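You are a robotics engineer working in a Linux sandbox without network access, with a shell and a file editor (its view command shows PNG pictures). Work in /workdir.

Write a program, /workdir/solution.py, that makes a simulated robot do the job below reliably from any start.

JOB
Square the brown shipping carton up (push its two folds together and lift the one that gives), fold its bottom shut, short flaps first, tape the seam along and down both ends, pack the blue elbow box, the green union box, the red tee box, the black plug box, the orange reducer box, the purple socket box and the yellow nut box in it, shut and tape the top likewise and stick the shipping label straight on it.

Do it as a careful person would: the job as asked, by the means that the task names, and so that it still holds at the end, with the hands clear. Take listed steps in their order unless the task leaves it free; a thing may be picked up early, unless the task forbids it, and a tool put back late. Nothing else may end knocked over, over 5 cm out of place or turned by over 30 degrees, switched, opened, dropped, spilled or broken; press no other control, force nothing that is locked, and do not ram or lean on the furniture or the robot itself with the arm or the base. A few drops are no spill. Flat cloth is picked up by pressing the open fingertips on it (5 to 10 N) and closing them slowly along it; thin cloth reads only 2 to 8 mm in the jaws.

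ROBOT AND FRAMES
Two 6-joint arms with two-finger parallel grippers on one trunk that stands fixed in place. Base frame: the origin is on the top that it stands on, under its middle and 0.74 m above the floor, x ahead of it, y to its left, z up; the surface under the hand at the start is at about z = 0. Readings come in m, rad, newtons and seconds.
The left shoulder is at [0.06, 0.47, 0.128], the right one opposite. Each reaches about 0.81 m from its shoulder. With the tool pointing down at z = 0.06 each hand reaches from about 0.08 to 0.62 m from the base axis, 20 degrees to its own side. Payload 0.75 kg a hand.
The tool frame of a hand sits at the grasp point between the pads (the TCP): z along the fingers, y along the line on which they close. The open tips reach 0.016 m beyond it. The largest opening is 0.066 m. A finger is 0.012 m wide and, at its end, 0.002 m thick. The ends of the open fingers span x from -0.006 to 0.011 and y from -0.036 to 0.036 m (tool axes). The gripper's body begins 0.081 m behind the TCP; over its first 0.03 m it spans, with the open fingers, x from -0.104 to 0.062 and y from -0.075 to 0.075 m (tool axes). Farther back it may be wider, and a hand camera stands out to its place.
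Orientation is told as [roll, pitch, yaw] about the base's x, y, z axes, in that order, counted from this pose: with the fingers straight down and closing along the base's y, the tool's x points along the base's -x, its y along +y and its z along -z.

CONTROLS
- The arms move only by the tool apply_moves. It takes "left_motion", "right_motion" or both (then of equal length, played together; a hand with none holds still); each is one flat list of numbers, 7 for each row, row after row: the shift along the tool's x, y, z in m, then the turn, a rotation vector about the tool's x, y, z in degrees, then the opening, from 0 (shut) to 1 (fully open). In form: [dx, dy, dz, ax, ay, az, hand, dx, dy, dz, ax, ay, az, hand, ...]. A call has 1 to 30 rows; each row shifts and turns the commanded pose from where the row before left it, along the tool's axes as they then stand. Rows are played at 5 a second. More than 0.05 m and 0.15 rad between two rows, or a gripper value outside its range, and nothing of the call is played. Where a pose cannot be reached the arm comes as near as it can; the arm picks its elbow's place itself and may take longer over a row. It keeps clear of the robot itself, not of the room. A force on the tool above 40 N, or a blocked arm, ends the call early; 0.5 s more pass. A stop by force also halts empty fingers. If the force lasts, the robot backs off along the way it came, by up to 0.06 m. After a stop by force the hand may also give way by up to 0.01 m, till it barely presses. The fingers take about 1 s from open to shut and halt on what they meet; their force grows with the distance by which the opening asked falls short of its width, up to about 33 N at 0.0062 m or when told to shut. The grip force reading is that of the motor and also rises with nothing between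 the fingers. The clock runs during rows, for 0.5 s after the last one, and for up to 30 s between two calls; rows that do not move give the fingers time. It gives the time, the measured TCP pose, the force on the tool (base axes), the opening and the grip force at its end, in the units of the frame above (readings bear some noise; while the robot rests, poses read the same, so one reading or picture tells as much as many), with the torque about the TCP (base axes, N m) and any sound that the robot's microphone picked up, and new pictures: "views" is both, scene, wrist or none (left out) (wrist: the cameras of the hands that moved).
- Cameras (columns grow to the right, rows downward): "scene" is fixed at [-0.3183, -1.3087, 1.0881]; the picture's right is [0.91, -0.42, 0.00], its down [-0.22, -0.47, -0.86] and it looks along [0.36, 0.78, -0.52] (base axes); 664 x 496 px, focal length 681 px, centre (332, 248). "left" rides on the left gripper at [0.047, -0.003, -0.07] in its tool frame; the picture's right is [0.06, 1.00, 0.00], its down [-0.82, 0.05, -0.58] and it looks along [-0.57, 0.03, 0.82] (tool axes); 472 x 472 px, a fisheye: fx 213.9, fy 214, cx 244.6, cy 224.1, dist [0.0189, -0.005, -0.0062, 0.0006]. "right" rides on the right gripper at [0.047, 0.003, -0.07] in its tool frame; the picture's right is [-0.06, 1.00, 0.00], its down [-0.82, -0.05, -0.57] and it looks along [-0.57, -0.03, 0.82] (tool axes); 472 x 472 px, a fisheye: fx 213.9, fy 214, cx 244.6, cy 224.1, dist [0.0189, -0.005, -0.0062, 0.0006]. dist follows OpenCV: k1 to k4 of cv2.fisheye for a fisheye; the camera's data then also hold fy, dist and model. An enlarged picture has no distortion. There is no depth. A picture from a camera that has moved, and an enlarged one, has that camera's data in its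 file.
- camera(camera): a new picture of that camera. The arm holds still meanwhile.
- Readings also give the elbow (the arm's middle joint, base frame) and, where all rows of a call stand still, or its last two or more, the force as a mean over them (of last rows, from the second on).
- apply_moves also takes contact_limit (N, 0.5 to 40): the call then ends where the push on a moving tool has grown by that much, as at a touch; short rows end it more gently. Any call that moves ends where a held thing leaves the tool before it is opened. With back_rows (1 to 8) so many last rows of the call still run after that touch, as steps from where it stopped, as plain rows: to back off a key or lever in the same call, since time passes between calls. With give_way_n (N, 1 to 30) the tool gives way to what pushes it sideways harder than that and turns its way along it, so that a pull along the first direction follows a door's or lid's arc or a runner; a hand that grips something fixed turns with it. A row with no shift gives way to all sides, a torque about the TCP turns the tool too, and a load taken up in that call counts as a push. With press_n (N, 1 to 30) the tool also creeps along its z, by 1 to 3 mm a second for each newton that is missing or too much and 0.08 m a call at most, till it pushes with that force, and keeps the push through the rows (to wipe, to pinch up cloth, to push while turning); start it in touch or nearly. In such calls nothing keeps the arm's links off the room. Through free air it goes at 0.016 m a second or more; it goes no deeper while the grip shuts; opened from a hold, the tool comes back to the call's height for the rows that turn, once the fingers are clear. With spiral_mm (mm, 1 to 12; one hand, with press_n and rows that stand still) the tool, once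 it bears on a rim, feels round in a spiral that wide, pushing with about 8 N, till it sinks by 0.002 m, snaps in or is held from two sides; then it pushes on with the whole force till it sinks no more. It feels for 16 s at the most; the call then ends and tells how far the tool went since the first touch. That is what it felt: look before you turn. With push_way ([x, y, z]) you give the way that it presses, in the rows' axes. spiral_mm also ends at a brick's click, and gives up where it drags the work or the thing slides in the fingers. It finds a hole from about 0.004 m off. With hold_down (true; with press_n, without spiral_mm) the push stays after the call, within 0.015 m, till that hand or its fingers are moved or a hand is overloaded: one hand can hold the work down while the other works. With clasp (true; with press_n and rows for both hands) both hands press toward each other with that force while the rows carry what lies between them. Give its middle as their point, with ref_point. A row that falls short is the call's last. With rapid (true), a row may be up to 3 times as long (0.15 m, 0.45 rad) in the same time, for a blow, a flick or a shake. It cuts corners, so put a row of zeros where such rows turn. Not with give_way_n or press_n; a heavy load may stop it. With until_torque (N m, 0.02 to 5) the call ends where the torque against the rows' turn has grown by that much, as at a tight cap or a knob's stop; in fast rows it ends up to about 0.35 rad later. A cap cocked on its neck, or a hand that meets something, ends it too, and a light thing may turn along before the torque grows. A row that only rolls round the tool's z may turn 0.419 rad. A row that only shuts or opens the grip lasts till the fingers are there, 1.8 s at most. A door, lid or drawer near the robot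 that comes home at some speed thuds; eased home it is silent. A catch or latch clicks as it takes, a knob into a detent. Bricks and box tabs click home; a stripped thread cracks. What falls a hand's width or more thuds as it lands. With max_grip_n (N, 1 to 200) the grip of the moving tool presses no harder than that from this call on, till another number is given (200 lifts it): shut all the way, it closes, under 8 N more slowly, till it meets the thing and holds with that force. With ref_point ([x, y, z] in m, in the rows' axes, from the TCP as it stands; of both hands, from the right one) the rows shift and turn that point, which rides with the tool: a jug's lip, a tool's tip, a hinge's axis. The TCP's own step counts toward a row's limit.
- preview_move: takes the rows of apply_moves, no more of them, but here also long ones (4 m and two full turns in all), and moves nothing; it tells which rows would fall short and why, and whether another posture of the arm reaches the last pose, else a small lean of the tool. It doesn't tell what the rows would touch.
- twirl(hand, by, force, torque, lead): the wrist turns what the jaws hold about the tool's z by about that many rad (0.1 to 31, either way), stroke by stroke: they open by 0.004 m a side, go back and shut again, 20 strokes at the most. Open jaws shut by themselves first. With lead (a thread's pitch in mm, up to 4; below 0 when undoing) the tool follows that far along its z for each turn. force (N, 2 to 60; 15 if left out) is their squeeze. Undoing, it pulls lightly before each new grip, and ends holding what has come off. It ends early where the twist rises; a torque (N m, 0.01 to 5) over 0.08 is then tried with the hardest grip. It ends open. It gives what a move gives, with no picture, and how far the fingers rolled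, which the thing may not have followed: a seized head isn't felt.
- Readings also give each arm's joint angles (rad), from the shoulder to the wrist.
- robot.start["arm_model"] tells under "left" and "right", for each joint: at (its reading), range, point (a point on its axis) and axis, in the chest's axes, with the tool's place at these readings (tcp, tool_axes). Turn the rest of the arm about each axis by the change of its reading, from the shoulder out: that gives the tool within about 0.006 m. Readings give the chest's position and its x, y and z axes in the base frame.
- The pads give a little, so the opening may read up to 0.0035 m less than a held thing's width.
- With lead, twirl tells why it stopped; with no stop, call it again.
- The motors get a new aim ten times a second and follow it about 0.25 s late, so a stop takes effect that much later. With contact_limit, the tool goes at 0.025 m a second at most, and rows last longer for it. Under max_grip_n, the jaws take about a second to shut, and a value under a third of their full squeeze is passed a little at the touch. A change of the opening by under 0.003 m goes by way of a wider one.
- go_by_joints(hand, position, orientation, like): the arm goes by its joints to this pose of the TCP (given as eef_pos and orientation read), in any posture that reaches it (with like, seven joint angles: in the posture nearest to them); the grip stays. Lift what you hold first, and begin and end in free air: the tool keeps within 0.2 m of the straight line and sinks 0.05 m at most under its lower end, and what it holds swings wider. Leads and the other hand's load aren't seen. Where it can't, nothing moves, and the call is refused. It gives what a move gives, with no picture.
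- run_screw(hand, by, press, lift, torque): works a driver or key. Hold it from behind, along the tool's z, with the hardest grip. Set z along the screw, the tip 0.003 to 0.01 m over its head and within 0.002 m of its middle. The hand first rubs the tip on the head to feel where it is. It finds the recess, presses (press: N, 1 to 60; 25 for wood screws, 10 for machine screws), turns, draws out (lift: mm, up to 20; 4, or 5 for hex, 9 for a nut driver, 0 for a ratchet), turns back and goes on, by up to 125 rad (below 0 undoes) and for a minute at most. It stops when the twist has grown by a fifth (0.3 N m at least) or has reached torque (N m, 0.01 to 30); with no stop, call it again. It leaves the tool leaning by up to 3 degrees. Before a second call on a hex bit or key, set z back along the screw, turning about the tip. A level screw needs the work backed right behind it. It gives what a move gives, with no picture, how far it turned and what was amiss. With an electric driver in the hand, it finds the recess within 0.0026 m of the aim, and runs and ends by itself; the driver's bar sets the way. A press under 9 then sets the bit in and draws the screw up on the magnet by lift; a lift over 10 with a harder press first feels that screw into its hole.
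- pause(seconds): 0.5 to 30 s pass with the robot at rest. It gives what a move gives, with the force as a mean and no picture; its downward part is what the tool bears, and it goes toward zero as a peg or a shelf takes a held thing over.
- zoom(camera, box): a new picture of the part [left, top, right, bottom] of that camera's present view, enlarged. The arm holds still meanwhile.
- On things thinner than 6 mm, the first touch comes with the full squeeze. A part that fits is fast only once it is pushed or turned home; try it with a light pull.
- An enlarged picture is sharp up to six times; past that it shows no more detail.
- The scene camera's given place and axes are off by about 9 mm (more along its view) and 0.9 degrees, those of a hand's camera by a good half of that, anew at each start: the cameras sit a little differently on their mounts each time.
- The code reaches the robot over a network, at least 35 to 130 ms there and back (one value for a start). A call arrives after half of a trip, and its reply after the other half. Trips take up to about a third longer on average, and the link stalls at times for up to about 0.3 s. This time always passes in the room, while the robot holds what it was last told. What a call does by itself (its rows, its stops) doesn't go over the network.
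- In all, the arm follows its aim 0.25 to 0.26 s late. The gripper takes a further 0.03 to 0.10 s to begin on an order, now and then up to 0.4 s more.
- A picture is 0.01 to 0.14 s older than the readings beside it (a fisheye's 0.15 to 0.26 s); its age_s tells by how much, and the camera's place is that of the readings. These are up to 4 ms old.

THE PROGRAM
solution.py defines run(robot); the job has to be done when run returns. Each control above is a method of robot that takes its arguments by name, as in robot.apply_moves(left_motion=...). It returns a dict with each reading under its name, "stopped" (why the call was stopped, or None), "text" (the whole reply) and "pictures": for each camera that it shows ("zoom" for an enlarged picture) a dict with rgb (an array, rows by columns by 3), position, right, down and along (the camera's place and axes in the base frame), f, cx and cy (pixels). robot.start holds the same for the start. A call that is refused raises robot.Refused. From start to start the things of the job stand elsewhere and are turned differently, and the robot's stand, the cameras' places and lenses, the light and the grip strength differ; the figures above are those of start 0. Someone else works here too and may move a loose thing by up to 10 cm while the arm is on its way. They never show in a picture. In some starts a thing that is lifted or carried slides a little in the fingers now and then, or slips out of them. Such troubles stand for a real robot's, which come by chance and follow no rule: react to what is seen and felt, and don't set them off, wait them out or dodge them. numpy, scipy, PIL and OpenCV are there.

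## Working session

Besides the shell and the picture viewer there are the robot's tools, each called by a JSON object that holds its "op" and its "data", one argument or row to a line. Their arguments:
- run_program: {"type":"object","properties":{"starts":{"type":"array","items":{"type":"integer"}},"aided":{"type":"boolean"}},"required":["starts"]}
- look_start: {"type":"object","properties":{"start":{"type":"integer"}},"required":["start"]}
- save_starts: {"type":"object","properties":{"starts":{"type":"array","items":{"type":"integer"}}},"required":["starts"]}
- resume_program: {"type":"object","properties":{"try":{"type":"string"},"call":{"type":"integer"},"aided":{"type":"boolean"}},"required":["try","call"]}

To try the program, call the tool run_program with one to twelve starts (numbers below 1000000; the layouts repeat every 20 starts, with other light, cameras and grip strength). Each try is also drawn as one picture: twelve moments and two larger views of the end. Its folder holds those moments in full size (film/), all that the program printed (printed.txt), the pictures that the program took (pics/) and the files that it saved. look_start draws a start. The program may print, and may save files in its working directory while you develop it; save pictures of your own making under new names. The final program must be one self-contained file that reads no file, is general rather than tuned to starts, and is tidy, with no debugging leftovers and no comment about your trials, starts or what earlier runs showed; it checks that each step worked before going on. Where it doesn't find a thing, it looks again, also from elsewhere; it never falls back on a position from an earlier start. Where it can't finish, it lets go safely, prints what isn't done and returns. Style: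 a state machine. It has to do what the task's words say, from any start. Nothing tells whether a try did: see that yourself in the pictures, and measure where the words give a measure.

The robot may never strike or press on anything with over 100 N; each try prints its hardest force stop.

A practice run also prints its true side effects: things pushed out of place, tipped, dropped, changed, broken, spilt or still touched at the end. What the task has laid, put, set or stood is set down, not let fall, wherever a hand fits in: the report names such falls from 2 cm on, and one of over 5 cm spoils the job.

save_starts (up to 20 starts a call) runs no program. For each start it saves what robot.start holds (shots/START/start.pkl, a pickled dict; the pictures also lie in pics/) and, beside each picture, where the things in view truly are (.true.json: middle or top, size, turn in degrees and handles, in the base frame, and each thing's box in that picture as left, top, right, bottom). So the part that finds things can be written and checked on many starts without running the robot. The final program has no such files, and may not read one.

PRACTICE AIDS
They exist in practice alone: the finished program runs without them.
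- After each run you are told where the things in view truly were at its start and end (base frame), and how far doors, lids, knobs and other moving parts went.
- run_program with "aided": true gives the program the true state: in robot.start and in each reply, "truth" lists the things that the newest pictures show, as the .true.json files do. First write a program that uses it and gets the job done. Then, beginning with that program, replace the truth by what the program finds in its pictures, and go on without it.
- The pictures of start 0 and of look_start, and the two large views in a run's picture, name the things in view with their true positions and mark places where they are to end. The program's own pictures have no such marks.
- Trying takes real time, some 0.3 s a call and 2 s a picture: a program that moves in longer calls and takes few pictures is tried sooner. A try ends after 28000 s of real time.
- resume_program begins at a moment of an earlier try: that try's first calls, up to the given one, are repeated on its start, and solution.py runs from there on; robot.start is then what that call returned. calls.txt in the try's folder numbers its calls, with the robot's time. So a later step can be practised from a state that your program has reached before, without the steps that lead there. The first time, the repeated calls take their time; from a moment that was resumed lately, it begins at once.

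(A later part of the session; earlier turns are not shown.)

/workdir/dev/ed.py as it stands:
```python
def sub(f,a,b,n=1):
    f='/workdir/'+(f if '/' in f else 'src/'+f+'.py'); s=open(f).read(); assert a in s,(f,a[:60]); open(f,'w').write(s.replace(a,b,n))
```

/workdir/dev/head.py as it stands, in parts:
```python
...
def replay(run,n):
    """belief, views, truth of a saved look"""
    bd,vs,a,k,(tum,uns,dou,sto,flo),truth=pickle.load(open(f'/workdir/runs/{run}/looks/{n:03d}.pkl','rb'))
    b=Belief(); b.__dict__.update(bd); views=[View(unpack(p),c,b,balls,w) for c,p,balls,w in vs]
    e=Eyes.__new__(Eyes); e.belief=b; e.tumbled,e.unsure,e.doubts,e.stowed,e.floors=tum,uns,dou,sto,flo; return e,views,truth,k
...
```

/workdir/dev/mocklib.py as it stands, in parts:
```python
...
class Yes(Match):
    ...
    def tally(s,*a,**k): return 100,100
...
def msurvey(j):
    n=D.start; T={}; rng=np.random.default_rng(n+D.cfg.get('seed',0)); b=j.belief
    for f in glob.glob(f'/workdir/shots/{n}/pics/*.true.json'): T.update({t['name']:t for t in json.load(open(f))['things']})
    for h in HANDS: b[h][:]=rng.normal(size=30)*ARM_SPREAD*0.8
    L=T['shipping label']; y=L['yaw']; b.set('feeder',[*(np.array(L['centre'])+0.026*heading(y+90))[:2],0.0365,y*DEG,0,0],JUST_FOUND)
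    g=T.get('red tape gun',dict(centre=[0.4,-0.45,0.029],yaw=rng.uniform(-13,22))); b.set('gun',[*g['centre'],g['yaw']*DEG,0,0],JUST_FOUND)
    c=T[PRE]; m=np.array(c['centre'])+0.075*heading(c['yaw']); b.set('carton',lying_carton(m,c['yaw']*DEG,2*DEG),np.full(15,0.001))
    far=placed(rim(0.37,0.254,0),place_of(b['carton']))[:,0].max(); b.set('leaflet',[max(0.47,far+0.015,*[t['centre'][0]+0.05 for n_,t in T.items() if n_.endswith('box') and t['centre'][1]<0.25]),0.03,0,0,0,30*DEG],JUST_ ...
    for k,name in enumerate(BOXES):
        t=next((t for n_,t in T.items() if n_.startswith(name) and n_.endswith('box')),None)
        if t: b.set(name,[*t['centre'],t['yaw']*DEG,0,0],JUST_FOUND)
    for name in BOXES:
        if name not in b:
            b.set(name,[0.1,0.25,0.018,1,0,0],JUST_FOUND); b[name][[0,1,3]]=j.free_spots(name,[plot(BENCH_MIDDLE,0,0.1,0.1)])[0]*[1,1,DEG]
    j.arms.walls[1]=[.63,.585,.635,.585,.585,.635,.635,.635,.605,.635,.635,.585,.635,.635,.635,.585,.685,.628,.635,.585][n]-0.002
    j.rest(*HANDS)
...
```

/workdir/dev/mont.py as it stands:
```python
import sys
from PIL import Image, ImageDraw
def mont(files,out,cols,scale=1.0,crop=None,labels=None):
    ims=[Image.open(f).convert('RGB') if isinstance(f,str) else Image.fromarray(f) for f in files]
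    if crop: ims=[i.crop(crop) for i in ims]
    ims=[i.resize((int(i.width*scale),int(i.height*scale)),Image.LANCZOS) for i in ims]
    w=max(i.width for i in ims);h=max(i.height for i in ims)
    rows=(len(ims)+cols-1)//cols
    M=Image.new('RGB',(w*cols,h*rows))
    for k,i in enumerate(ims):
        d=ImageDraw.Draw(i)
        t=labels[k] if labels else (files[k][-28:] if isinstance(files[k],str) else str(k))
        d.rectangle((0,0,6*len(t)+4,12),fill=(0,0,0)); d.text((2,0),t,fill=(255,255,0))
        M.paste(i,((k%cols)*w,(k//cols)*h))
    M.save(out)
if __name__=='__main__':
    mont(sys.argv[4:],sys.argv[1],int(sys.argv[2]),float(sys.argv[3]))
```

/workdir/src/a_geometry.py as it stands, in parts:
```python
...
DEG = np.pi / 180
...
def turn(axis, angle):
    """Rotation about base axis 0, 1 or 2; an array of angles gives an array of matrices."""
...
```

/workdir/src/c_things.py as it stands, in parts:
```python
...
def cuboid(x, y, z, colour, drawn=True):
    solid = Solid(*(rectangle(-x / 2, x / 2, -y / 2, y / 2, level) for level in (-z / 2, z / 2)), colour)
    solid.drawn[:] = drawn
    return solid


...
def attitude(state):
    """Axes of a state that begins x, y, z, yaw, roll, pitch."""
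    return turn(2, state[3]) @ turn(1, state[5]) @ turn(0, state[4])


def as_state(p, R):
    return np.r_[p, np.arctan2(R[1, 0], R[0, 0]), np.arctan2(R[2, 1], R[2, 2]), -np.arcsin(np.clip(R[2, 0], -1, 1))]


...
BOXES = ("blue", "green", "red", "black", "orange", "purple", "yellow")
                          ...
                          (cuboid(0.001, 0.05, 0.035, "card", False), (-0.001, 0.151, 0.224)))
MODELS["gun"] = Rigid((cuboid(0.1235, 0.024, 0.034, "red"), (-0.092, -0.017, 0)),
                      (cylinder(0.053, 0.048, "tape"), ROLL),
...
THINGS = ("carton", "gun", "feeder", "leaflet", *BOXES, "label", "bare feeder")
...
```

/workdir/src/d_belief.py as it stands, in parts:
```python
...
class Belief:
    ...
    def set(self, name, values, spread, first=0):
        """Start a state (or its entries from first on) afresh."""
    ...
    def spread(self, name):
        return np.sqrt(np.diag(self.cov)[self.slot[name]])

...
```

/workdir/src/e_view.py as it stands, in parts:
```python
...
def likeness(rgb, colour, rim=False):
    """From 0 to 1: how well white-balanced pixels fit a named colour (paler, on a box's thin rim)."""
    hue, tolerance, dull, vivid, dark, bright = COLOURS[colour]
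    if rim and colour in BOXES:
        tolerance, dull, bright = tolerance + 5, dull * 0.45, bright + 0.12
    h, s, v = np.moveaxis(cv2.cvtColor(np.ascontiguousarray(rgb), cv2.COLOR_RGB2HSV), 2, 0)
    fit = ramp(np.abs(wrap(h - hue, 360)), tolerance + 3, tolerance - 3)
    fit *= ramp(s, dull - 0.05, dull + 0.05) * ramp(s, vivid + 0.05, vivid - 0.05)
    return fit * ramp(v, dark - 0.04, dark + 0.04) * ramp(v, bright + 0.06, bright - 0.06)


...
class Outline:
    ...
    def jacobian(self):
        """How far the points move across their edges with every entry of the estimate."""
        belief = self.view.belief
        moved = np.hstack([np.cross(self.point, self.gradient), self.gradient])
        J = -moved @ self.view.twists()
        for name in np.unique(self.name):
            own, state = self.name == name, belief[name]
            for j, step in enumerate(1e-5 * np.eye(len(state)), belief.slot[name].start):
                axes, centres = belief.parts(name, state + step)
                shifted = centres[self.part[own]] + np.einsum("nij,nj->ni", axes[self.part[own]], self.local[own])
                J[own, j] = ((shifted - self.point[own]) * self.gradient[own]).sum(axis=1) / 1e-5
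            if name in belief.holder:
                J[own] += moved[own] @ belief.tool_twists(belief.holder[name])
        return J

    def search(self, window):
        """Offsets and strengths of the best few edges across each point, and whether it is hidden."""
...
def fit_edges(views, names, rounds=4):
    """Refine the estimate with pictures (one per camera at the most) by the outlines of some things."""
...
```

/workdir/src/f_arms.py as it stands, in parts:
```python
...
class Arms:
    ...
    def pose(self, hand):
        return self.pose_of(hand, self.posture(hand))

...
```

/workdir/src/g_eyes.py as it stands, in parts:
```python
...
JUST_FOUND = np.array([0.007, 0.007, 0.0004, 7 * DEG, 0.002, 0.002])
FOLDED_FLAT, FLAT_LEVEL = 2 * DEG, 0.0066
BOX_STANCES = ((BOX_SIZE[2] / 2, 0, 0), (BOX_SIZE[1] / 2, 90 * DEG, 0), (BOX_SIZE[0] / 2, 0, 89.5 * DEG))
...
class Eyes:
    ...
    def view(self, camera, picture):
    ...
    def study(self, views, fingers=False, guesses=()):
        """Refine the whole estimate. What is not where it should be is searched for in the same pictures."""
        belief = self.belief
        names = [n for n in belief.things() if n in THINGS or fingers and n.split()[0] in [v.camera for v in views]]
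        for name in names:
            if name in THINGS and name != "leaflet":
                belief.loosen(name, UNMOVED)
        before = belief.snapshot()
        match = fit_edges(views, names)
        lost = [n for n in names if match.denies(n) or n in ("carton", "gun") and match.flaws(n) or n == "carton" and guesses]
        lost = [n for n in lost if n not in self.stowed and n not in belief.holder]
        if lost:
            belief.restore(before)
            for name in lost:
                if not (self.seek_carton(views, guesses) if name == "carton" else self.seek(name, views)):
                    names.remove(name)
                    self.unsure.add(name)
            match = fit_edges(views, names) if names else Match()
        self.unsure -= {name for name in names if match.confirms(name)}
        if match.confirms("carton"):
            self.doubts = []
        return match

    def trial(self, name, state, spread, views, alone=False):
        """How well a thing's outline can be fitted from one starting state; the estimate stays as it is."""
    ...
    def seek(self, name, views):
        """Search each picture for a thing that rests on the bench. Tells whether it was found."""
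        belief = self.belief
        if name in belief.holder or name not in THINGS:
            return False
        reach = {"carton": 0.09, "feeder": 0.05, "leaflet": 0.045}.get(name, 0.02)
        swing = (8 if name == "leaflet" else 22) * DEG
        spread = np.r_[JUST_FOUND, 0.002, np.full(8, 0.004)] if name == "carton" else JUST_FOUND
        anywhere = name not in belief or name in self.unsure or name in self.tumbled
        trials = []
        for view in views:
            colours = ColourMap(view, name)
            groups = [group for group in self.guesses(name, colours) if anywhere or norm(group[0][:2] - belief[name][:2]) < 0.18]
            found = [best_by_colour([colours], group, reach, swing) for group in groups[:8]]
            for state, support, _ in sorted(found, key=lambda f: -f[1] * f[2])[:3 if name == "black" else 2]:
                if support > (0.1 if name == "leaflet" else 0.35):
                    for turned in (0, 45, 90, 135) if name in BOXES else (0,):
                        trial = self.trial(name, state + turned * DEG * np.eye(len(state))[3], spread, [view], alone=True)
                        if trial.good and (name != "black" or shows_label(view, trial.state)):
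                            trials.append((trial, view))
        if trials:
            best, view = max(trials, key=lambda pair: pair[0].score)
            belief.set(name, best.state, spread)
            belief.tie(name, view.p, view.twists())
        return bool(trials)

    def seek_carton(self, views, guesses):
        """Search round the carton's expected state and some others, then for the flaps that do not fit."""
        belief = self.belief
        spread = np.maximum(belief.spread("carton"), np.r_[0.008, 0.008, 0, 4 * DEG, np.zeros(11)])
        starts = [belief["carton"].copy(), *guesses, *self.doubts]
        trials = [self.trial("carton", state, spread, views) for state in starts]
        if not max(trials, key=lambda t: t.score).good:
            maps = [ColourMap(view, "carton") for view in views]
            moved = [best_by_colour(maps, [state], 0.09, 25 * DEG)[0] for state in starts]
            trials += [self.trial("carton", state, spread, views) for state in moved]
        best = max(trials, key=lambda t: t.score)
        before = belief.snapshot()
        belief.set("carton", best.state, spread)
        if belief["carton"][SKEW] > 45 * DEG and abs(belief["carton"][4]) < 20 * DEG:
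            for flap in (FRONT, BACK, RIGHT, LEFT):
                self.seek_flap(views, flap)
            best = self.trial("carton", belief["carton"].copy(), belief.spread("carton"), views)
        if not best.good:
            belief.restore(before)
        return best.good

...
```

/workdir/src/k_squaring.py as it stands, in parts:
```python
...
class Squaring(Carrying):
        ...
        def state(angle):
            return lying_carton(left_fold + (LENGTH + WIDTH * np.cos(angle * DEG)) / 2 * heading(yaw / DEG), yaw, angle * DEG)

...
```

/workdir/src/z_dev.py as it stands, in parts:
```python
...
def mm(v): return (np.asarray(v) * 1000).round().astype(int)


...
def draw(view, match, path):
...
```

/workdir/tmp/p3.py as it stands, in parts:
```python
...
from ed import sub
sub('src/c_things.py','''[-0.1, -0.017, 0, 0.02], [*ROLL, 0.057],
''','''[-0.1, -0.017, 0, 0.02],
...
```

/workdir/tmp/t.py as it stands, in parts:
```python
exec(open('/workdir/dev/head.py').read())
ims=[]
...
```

```bash
cd /workdir && cat src/n_turning.py src/p_label.py src/a_geometry.py | grep -v '^$'
```

```text
# ---------------------------------------------------------------- moving the carton between both hands
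CARTON_PARTS = [("carton", part) for part in range(12)]
WORK_PLACE, TURNING_PLACE = np.array([0.33, 0.0, -62]), np.array([0.31, -0.04, 0.23])
CLASP_BELOW, CLASP_PITCH, SQUEEZE = 0.011, 44, 0.01
class Turning(Taping):
    def clasping(self, hand, flip, slant, way):
        """The open fingertips press on both end walls and carry the carton to its place, rolling it over on the way."""
        state, goal = self.belief["carton"], self.goal_place
        first, azimuth = state[:3] - CLASP_BELOW * Z * (-1 if self.upright() else 1), state[3] / DEG
        last = np.r_[goal[:2], ON_BOTTOM + CLASP_BELOW if way else first[2]]
        def at(middle, azimuth, pitch=CLASP_PITCH, roll=0.0, gap=-SQUEEZE):
            site = Site(np.r_[middle, azimuth * DEG], hand)
            R = rot(heading(azimuth) * slant * DEG) @ site.axes(0, pitch, roll * SIDE[hand] + 180 * flip)
            return tip_pose(site.point(-END - CARD / 2 - gap - 0.006 * np.sin(pitch * DEG), 0, 0), R, FULL_OPENING)
        def toward(low, azimuth, t, share, roll):
            return at(low + t * (TURNING_PLACE - low), azimuth + t * (-85 - azimuth), share * CLASP_PITCH, roll)
        swing, turned = ((0, 1), (0.3, 1), (0.6, 1), (1, 0.9), (1, 0.45)), 180 * way
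        if way:
            carry = ([toward(first + 0.09 * Z, azimuth, t, share, 0) for t, share in swing]
                     + [at(TURNING_PLACE, -85, 0, way * roll) for roll in range(0, 181, 20)]
                     + [toward(last + 0.075 * Z, goal[2], t, share, turned) for t, share in swing[::-1]])
        else:
            carry = [at(first + t * (last - first) + 0.008 * Z, azimuth + t * wrap(goal[2] - azimuth, 360)) for t in (0, 0.5, 1)]
        return {"hover": [at(first + 0.05 * Z, azimuth, gap=0.035)], "meet": [at(first, azimuth, gap=0.02)],
                "squeeze": [at(first, azimuth)], "carry": carry, "down": [at(last - 0.004 * Z, goal[2], roll=turned)],
                "leave": [at(last, goal[2], roll=turned, gap=0.018), at(last + 0.07 * Z, goal[2], roll=turned, gap=0.035)]}
    def carry_carton(self, ways):
        """Bring the carton to its place: rolled over by one of the ways (1, -1), or as it stands (0)."""
        belief = self.belief
        ignore = CARTON_PARTS + self.packed
        variants = self.easiest(self.clasping, [dict.fromkeys(HANDS, [
            (abs(slant) / 200, flip, slant, way) for flip in (0, 1) for slant in (0, 20, -20, 35, -35, 50, -50)]) for way in ways], ignore)
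        script = self.prepare("carton", self.clasping, variants, ignore)
        script.run("meet", step=0.016, slack=0.012)
        script.run("squeeze", step=0.008)
        before = belief["carton"].copy()
        after = standing_carton(self.goal_place, True, skew=np.pi - before[SKEW])
        if ways == (0,):
            after[2], after[SKEW:] = before[2], before[SKEW:]
        belief.set("carton", after, np.r_[carton_noise(0.008, 4, 1.5, [1.5] * 4, 0.2, 0.001), np.full(4, 0.01)])
        self.eyes.doubts = [before]
        for name in set(self.packed) & set(belief.things()):
            p, R = belief.pose(name)
            moved = turn(2, after[3] - before[3])
            belief.set(name, as_state(after[:3] + moved @ (p - before[:3]), moved @ R), JUST_FOUND)
        script.run("carry", step=0.016)
        script.run("down", "leave", step=0.012)
        self.inspect("carton")
    def upright(self):
        return bool(self.belief["carton"][2] < (ON_BOTTOM + ON_FLAPS) / 2)
    def ease(self, job, place, upright):
        """The planner's score for folding or taping with the carton at a place; -1 if it cannot be done there."""
        belief = self.belief
        before, holder = belief.snapshot(), dict(belief.holder)
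        if job == "fold":
            maker, variants, folds, ignore = self.straddling, self.STRADDLES, (0, CREASED), UPPER_FLAPS
        else:
            maker, variants, folds, ignore = self.stroking, self.STROKES, (SPRUNG_BACK, TUCKED), UPPER_FLAPS
            belief["gun"][:], belief.holder["gun"] = GUN_HELD, "right"
        belief["carton"][:] = standing_carton(place, upright, *folds)
        score = self.score(maker, variants, [*ignore, *BOXES], ["carton"])
        belief.restore(before)
        belief.holder = holder
        return score
    def best_place(self, jobs, upright, boxes=BOXES):
        """Where the carton stands free and suits the first of the jobs, and the others too if possible."""
        obstacles = self.obstacles() + self.belief.solids([n for n in boxes if n not in self.packed])
        outline = np.vstack([rim(2 * END, 2 * HALF, z) for z in (0.01, 0.06)]
                            + [rim(2 * END, 2 * HALF + 2 * FLAP - 0.02, 0.11)] * upright)
        ranked = []
        for place in map(np.array, itertools.product(np.arange(0.27, 0.36, 0.02), np.arange(-0.06, 0.13, 0.02), range(-74, -49, 6))):
            gap = gaps_to(placed(outline, place), obstacles).min()
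            if gap > 0.01:
                ranked.append((0.1 * norm((place - WORK_PLACE) / [0.04, 0.05, 10]) + 25 * max(0, 0.03 - gap), place))
        best = np.inf, None
        for cost, place in sorted(ranked, key=lambda r: r[0])[:70]:
            for weight, job in zip((3, 1), jobs):
                if cost < best[0]:
                    cost += weight * max(0, 0.65 - self.ease(job, place, upright))
            best = min(best, (cost, place), key=lambda r: r[0])
        if best[0] > 3:
            raise Trouble("there is no room to work on the carton")
        return best[1]
    def suit_carton_to(self, *jobs):
        """Shift the carton if the first of the jobs is hard to do where it stands."""
        place, upright = place_of(self.belief["carton"]), self.upright()
        ease = self.ease(jobs[0], place, upright)
        if ease < 0.3:
            self.goal_place = self.best_place(jobs, upright)
            if self.ease(jobs[0], self.goal_place, upright) > ease + 0.15:
                self.carry_carton((0,))
# ---------------------------------------------------------------- the label
BITE, LABEL_ASIDE, DROOP = 0.016, 0.028, 38
class Labelling(Packing):
    def label_grip(self, hand, flip, slant, pitch):
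        """Pinch the end of the label that stands out from the feeder, and peel it upward."""
        p, R = self.belief.pose("feeder")
        edge = p + R @ (LABEL_ON_FEEDER - LABEL_LENGTH / 2 * Y)
        tool_R = rolled(frame(heading(azimuth_of(R[:, 1]) + slant, pitch), Z), flip)
        def at(inward, up, opening):
            return tip_pose(edge + (BITE + inward) * R[:, 1] + up * Z, tool_R, opening)
        return {"hover": [at(-0.05, 0.06, 0.033)], "in": [at(-0.035, 0, 0.033), at(0, 0, 0.033)],
                "peel": [at(x, z, 0.0) for x, z in ((-0.005, 0.015), (-0.02, 0.03), (-0.04, 0.05), (-0.04, 0.09), (0, 0.15))]}
    def label_on_feeder(self, views):
        p, R = self.belief.pose("feeder")
        points = p + (LABEL_ON_FEEDER + rim(0.066, 0.1, 0, 6)) @ R.T
        return max(likeness(view.sample(view.pixels(points)[None]), "paper").mean() for view in views) > 0.6
    def pick_label(self):
        arms, belief = self.arms, self.belief
        self.inspect("feeder", ["right"])
        variants = [(abs(slant) / 150 + abs(pitch - 25) / 60, flip, slant, pitch)
                    for flip in (0, 1) for slant in (0, -15, 15, -28, 28, -40) for pitch in (25, 33, 42)]
        script = self.prepare("feeder", self.label_grip, {"right": variants})
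        script.run("in", step=0.012, slack=0.008)
        arms.grip(right=0.0)
        p, R = belief.pose("feeder")
        belief.set("label", as_state(p + R @ LABEL_ON_FEEDER, R), np.zeros(6))
        arms.hold("label", "right", IN_HAND)
        script.run("peel", step=0.008)
        if self.label_on_feeder([self.eyes.look("right")]):
            belief.let_go("label", np.zeros(6))
            belief.absent.add("label")
            raise Trouble("the label stayed on the feeder")
        belief.set("bare feeder", belief["feeder"].copy(), JUST_FOUND)
        belief.absent.add("feeder")
    def sticking(self, hand, side, flip=0, azimuth=0):
        """The right hand lays the label's free end down first; the left one presses it on from end to end."""
        site, w = self.site("left"), side * LABEL_ASIDE
        if hand == "left":
            def press(s, z):
                return tip_pose(site.top(s, w, z), site.axes(azimuth, 60, 180 * flip), 0.02)
            return {"hover": [press(-0.085, 0.11)], "lay": [], "far": [press(-0.045, 0.025), press(-0.045, -0.006)],
                    "middle": [press(-0.045, 0.02), press(-0.005, 0.02), press(-0.005, -0.008)], "open": [], "draw": [],
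                    "near": [press(-0.005, 0.025), press(0.04, 0.03), press(0.04, -0.006)],
                    "leave": [press(0.04, 0.03), press(-0.06, 0.12)]}
        flat = site.R @ turn(2, 90 * DEG)
        def at(s, z, opening=0.0):
            return self.holding("label", site.top(s + BITE - LABEL_LENGTH / 2, w, z), flat, opening)
        return {"hover": [at(0.03, 0.11)], "lay": [at(0.022, 0.07), at(0.036, 0.045), at(0.045, 0.02), at(0.047, 0.009)],
                "open": [at(0.047, 0.013, 0.016)] * 3, "draw": [at(0.07, 0.013, 0.016), at(0.1, 0.013, 0.016), at(0.14, 0.07, 0.016)]}
    def stick_label(self):
        belief = self.belief
        variants = self.easiest(self.sticking, [
            {"right": [(0.1 * (side < 0), side)],
             "left": [(abs(azimuth + 20) / 80, side, flip, azimuth) for flip in (0, 1) for azimuth in (-20, -5, -35)]}
            for side in (1, -1)], touch=["carton"])
        script = self.prepare("carton", self.sticking, variants)
        side = script.variants["right"][0]
        script.run("lay", "far", "middle", step=0.01)
        site = self.site("left")
        belief.let_go("label", np.zeros(6))
        belief.set("label", as_state(site.top(0.006, side * LABEL_ASIDE, 0.001), site.R @ turn(2, 90 * DEG)), JUST_FOUND)
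        script.run("open", "draw", step=0.008)
        script.run("near", "leave", step=0.012)
"""Set up, tape, pack, close and label a shipping carton with two arms.
The job is a state machine (class Job). It rests on three layers:
  Belief and Eyes  keep one Gaussian estimate of the things, the cameras' mounts and the
                   arms' reading errors, and refine it by fitting model edges to pictures;
  Arms             moves the true fingertips, and plans joint paths round all that is known;
  the skills       each do one piece of handwork and are checked by looking afterwards.
Lengths are in metres; angles in the skills are in degrees, elsewhere in radians.
"""
import collections
import itertools
import cv2
import numpy as np
cv2.setNumThreads(1)
DEG = np.pi / 180
X, Y, Z = np.eye(3)
FLAT = np.array([1.0, 1.0, 0.0])
HANDS = ("left", "right")
SIDE = {"left": 1, "right": -1}
OTHER = {"left": "right", "right": "left"}
class Trouble(Exception):
    """A step could not be done as planned."""
class Slipped(Trouble):
    """A thing has left the fingers."""
    def __init__(self, name):
        super().__init__(f"the {name} slipped out of the fingers")
        self.name = name
class NoPath(Trouble):
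    """The planner found no way between two postures."""
# ---------------------------------------------------------------- geometry
def norm(v):
    return float(np.linalg.norm(v))
def unit(v):
    v = np.asarray(v, float)
    return v / (np.linalg.norm(v, axis=-1, keepdims=True) + 1e-12)
def wrap(angle, period=2 * np.pi):
    return (angle + period / 2) % period - period / 2
def rot(vector):
    return cv2.Rodrigues(np.asarray(vector, float))[0]
def rotvec(R):
    return cv2.Rodrigues(np.ascontiguousarray(R))[0].ravel()
def turn(axis, angle):
    """Rotation about base axis 0, 1 or 2; an array of angles gives an array of matrices."""
    c, s = np.cos(angle), np.sin(angle)
    i, j = (axis + 1) % 3, (axis + 2) % 3
    R = np.zeros(np.shape(angle) + (3, 3))
    R[..., axis, axis] = 1
    R[..., i, i] = R[..., j, j] = c
    R[..., j, i], R[..., i, j] = s, -s
    return R
def cross(a, b):
    return np.array([a[1] * b[2] - a[2] * b[1], a[2] * b[0] - a[0] * b[2], a[0] * b[1] - a[1] * b[0]])
def frame(z, y):
    """Tool axes with the fingers along z, closing as nearly as possible along y."""
    z = unit(z)
    y = unit(y - z * (y @ z))
    return np.column_stack([cross(y, z), y, z])
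def heading(azimuth, pitch=0.0):
    """Unit vector of an azimuth and a downward pitch, both in degrees."""
    a, p = azimuth * DEG, pitch * DEG
    return np.array([np.cos(a) * np.cos(p), np.sin(a) * np.cos(p), -np.sin(p)])
def azimuth_of(v):
    return np.arctan2(v[1], v[0]) / DEG
def ramp(value, zero, one):
    return np.clip((value - zero) / (one - zero), 0, 1)
```

```bash
cd /workdir && cat > tmp/p101.py <<'EOF'
exec(open('/workdir/dev/ed.py').read())
sub('g_eyes','''        lost = [n for n in lost if n not in self.stowed and n not in belief.holder]
''','''        lost = [n for n in lost if n not in self.stowed and (n not in belief.holder or n in ("gun", *BOXES))]
''')
sub('g_eyes','''        if name in belief.holder or name not in THINGS:
            return False
''','''        if name in belief.holder:
            return self.seek_held(name, views)
        if name not in THINGS:
            return False
''')
sub('g_eyes','''    def seek_carton(self, views, guesses):''','''    def seek_held(self, name, views):
        """A held thing can pivot about the line between the pads, and slide across it."""
        p, R = self.belief[name][:3].copy(), attitude(self.belief[name])
        own = [view for view in views if view.camera == self.belief.holder[name]] or views
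        starts = [as_state(pivot @ p, pivot @ R) for pivot in turn(1, np.arange(-48, 49, 8) * DEG)]
        best = max((self.trial(name, state, IN_PADS, own) for state in starts), key=lambda t: t.score)
        if best.good:
            self.belief.set(name, best.state, IN_PADS)
        return best.good

    def seek_carton(self, views, guesses):''')
sub('g_eyes','''FOLDED_FLAT,''','''IN_PADS = np.array([0.005, 0.0007, 0.005, 0.6 * DEG, 0.6 * DEG, 4 * DEG])
FOLDED_FLAT,''')
EOF
python3 tmp/p101.py; cat > tmp/t1.py <<'EOF'
exec(open('/workdir/dev/head.py').read())
e,views,truth,k=replay('065_start7',259); b=e.belief
print('before',mm(b['gun'][:3]),b['gun'][3:]/DEG, b.spread('gun'))
t=time.time(); m=e.study(views); print(time.time()-t, m.tally('gun'), mm(b['gun'][:3]),b['gun'][3:]/DEG, mm(b.pose('gun')[0]-truth['red tape gun']['centre']), b.spread('gun'))
R=attitude(b['gun']); print('grip point in gun frame',mm(-R.T@b['gun'][:3]))
print(truth['red tape gun'])
for v in views: draw(v,m,f'/workdir/tmp/x_{v.camera}.jpg')
EOF
python3 tmp/t1.py; python3 dev/mont.py tmp/m1.png 2 1 tmp/x_right.jpg tmp/x_left.jpg
```

```text
before [ 48 -17 -22] [  0. 180.  25.] [0.005 0.001 0.007 0.004 0.01  0.14 ]
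6.355015754699707 (0, 0) [ 48 -17 -22] [  0. 180.  25.] [-31 -31  -4] [0.005 0.001 0.007 0.005 0.01  0.14 ]
grip point in gun frame [-53 -17   0]
{'name': 'red tape gun', 'centre': [0.569, -0.08, 0.393], 'size': [0.307, 0.125, 0.058], 'yaw': 44.0, 'tilt': 134, 'foot_top_z': [0.262, 0.525], 'handles': [[0.511, -0.112, 0.461]], 'n': 259}
```

View /workdir/tmp/m1.png

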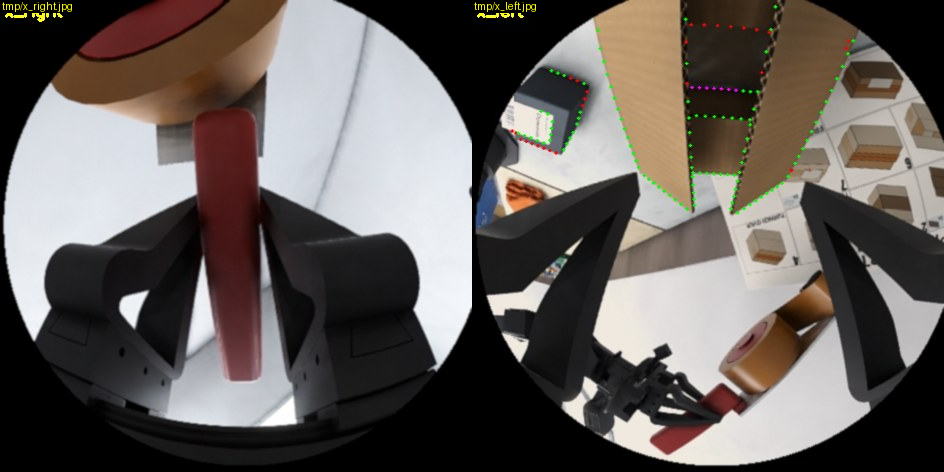

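```bash
cd /workdir && cat > tmp/t1.py <<'EOF'
exec(open('/workdir/dev/head.py').read())
e,views,truth,k=replay('065_start7',259); b=e.belief
p,R=b['gun'][:3].copy(),attitude(b['gun']); own=[v for v in views if v.camera=='right']
for a in range(-64,65,8):
    P=turn(1,a*DEG); s=as_state(P@p,P@R); t=time.time(); tr=e.trial('gun',s,IN_PADS,own); print(a,round(tr.score),tr.good,mm(tr.state[:3]),(tr.state[3:]/DEG).round(),'%.2f'%(time.time()-t))
P=turn(1,44*DEG); b.set('gun',as_state(P@p,P@R),IN_PADS); m=fit_edges(views,['gun'])
print(m.tally('gun'),[m.tally('gun',i) for i in range(4)], mm(b['gun'][:3]),b['gun'][3:]/DEG, mm(b.pose('gun')[0]-truth['red tape gun']['centre']))
for v in views: draw(v,m,f'/workdir/tmp/x_{v.camera}.jpg')
EOF
python3 tmp/t1.py; python3 dev/mont.py tmp/m1.png 2 1.5 tmp/x_right.jpg tmp/x_left.jpg
```

```text
-64 -49 False [ 48 -17  39] [  0. 180. -35.] 0.05
-56 11 False [ 64 -18  37] [ -1. 180. -26.] 0.04
-48 -8 False [ 61 -18  32] [ -1. 180. -23.] 0.03
-40 -8 False [ 64 -18  22] [ -1. 180. -18.] 0.04
-32 -26 False [ 58 -18   9] [ -1. 180. -12.] 0.04
-24 -33 False [ 54 -18  -2] [ -1. 180.  -7.] 0.04
-16 -38 False [ 52 -18 -13] [ -1. 180.  -3.] 0.04
-8 -55 False [ 48 -18 -16] [  1. 180.   8.] 0.04
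0 -81 False [ 47 -17 -26] [  0. 180.  15.] 0.04
8 -65 False [ 41 -17 -34] [  0. 180.  28.] 0.05
16 -38 False [ 40 -17 -35] [  0. 180.  41.] 0.04
24 -9 False [ 28 -17 -33] [  0. 180.  48.] 0.04
32 -18 False [ 28 -18 -42] [  0. 180.  57.] 0.04
40 -15 False [ 20 -18 -47] [  0. 180.  64.] 0.04
48 -66 False [ 15 -17 -52] [ -0. 180.  79.] 0.04
56 -73 False [ 16 -18 -44] [ -0. 180.  92.] 0.05
64 -67 False [  7 -18 -41] [ -0. 180.  96.] 0.05
(138, 13) [(33, 6), (51, 0), (41, 5), (13, 2)] [ 14 -17 -44] [  0.096 180.026  78.568] [-56 -55  19]
```

View /workdir/tmp/m1.png

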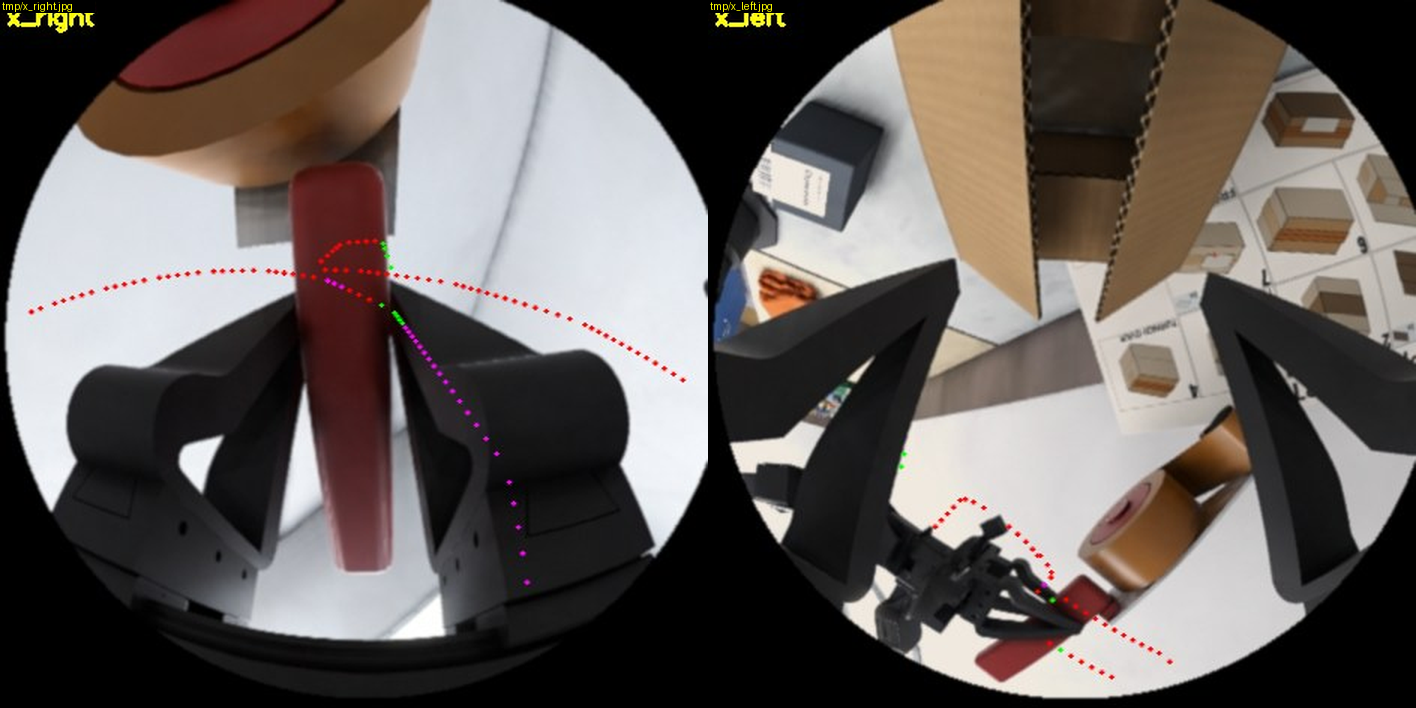

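```bash
cd /workdir && cat > tmp/t1.py <<'EOF'
exec(open('/workdir/dev/head.py').read())
e,views,truth,k=replay('065_start7',259); b=e.belief
p,R=b['gun'][:3].copy(),attitude(b['gun']); own=[v for v in views if v.camera=='right']
P=turn(1,-46*DEG); b.set('gun',as_state(P@p,P@R),IN_PADS); m=fit_edges(views,['gun'])
print(m.tally('gun'),[m.tally('gun',i) for i in range(4)], mm(b['gun'][:3]),b['gun'][3:]/DEG, mm(b.pose('gun')[0]-truth['red tape gun']['centre']))
R=attitude(b['gun']); print('grip point in gun frame',mm(-R.T@b['gun'][:3]), np.degrees(np.arccos(b.pose('gun')[1][2,2])), mm(b.pose('gun')[0]+b.pose('gun')[1]@[-0.093,-0.017,0]-truth['red tape gun']['handles'][0]))
for v in views: draw(v,m,f'/workdir/tmp/x_{v.camera}.jpg')
EOF
python3 tmp/t1.py; python3 dev/mont.py tmp/m1.png 2 1.5 tmp/x_right.jpg tmp/x_left.jpg
```

```text
(162, 76) [(55, 30), (74, 27), (10, 10), (23, 9)] [ 63 -17  22] [ -0.296 181.456 -18.275] [0 3 1]
grip point in gun frame [-67 -16   1] 132.6803450736902 [1 4 1]
```

View /workdir/tmp/m1.png

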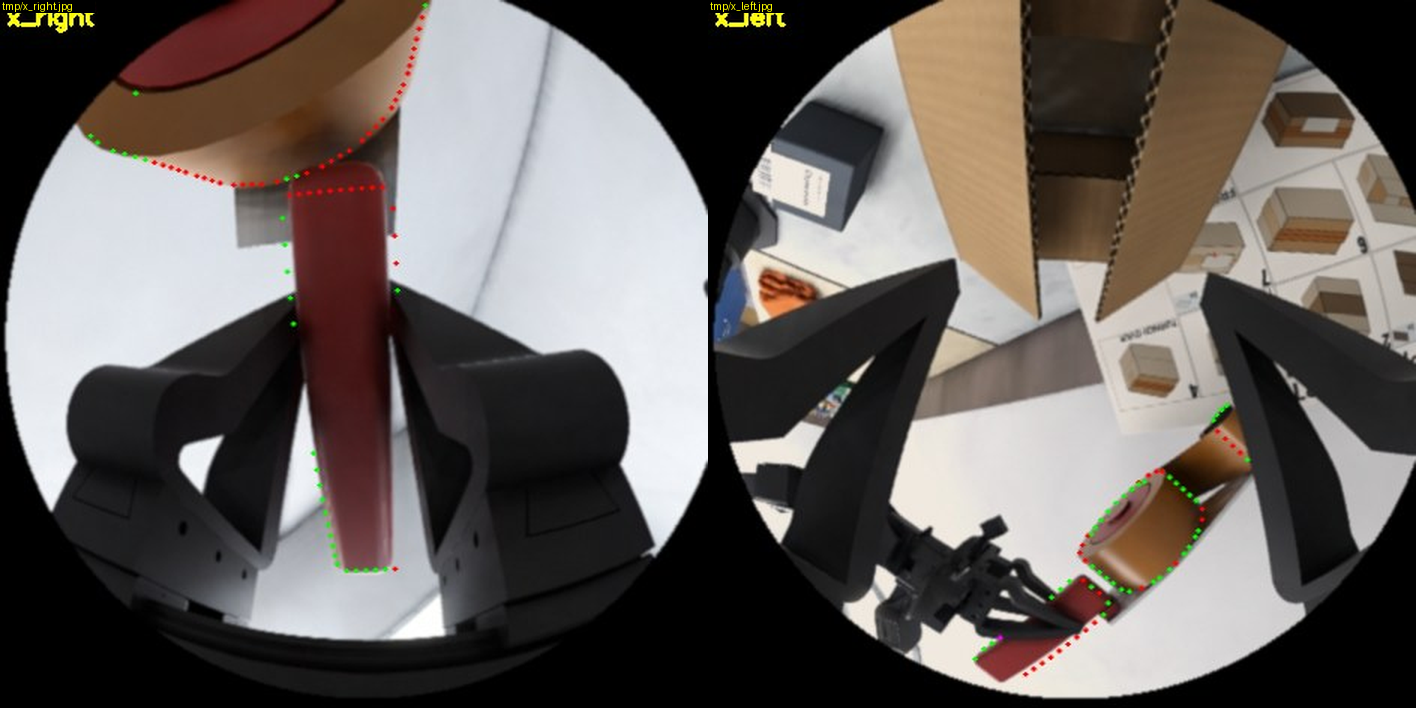

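```bash
cd /workdir && cat > tmp/p102.py <<'EOF'
exec(open('/workdir/dev/ed.py').read())
sub('e_view','''    """From 0 to 1: how well white-balanced pixels fit a named colour (paler, on a box's thin rim)."""''','''    """From 0 to 1: how well white-balanced pixels fit a named colour (paler, on a thin or glossy rim)."""''')
sub('e_view','''if rim and colour in BOXES:''','''if rim and colour in (*BOXES, "tape"):''')
sub('c_things','''cuboid(0.1235, 0.024, 0.034, "red"), (-0.092, -0.017, 0)''','''cuboid(0.127, 0.022, 0.032, "red"), (-0.09, -0.017, 0)''')
EOF
python3 tmp/p102.py; cat > tmp/t1.py <<'EOF'
exec(open('/workdir/dev/head.py').read())
e,views,truth,k=replay('065_start7',259); b=e.belief
p,R=b['gun'][:3].copy(),attitude(b['gun']); own=[v for v in views if v.camera=='right']
for a in range(-64,20,8):
    P=turn(1,a*DEG); s=as_state(P@p,P@R); t=time.time(); tr=e.trial('gun',s,IN_PADS,own); print(a,round(tr.score),tr.good,mm(tr.state[:3]),(tr.state[3:]/DEG).round(),'%.2f'%(time.time()-t))
P=turn(1,-46*DEG); b.set('gun',as_state(P@p,P@R),IN_PADS); m=fit_edges(views,['gun'])
print(m.tally('gun'),[m.tally('gun',i) for i in range(4)], mm(b['gun'][:3]),b['gun'][3:]/DEG, mm(b.pose('gun')[0]-truth['red tape gun']['centre']))
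R=attitude(b['gun']); print('grip point in gun frame',mm(-R.T@b['gun'][:3]), np.degrees(np.arccos(b.pose('gun')[1][2,2])), mm(b.pose('gun')[0]+b.pose('gun')[1]@[-0.093,-0.017,0]-truth['red tape gun']['handles'][0]))
for v in views: draw(v,m,f'/workdir/tmp/x_{v.camera}.jpg')
v=own[0]; print(cv2.cvtColor(v.rgb[[95,110,115,60,90,118],[120,150,190,260,250,170]][None].copy(),cv2.COLOR_RGB2HSV))
EOF
python3 tmp/t1.py; python3 dev/mont.py tmp/m1.png 2 1.5 tmp/x_right.jpg tmp/x_left.jpg
```

```text
-64 10 False [ 58 -17  35] [ -0. 180. -34.] 0.07
-56 37 True [ 63 -17  30] [ -1. 180. -23.] 0.04
-48 38 True [ 62 -17  30] [ -1. 180. -23.] 0.04
-40 44 True [ 63 -17  21] [ -0. 180. -18.] 0.04
-32 12 False [ 62 -17  13] [ -0. 180. -14.] 0.05
-24 -19 False [ 53 -18   1] [ -1. 180.  -8.] 0.05
-16 -21 False [ 54 -18  -9] [ -1. 180.  -5.] 0.05
-8 -41 False [ 51 -17 -15] [  0. 180.   4.] 0.05
0 -68 False [ 46 -17 -28] [  0. 180.  16.] 0.04
8 -65 False [ 41 -17 -34] [  0. 180.  29.] 0.05
16 0 False [ 34 -17 -29] [ -0. 180.  42.] 0.04
(157, 120) [(53, 42), (69, 58), (10, 10), (25, 10)] [ 62 -17  22] [  0.199 181.026 -18.676] [0 3 0]
grip point in gun frame [-66 -17   1] 133.03914275220012 [1 3 1]
[[[26.008  0.605  0.469]
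  [25.571  0.35   0.815]
  [24.677  0.53   0.483]
  [24.264  0.299  0.808]
  [23.413  0.46   0.248]
  [26.577  0.534  0.645]]]
```

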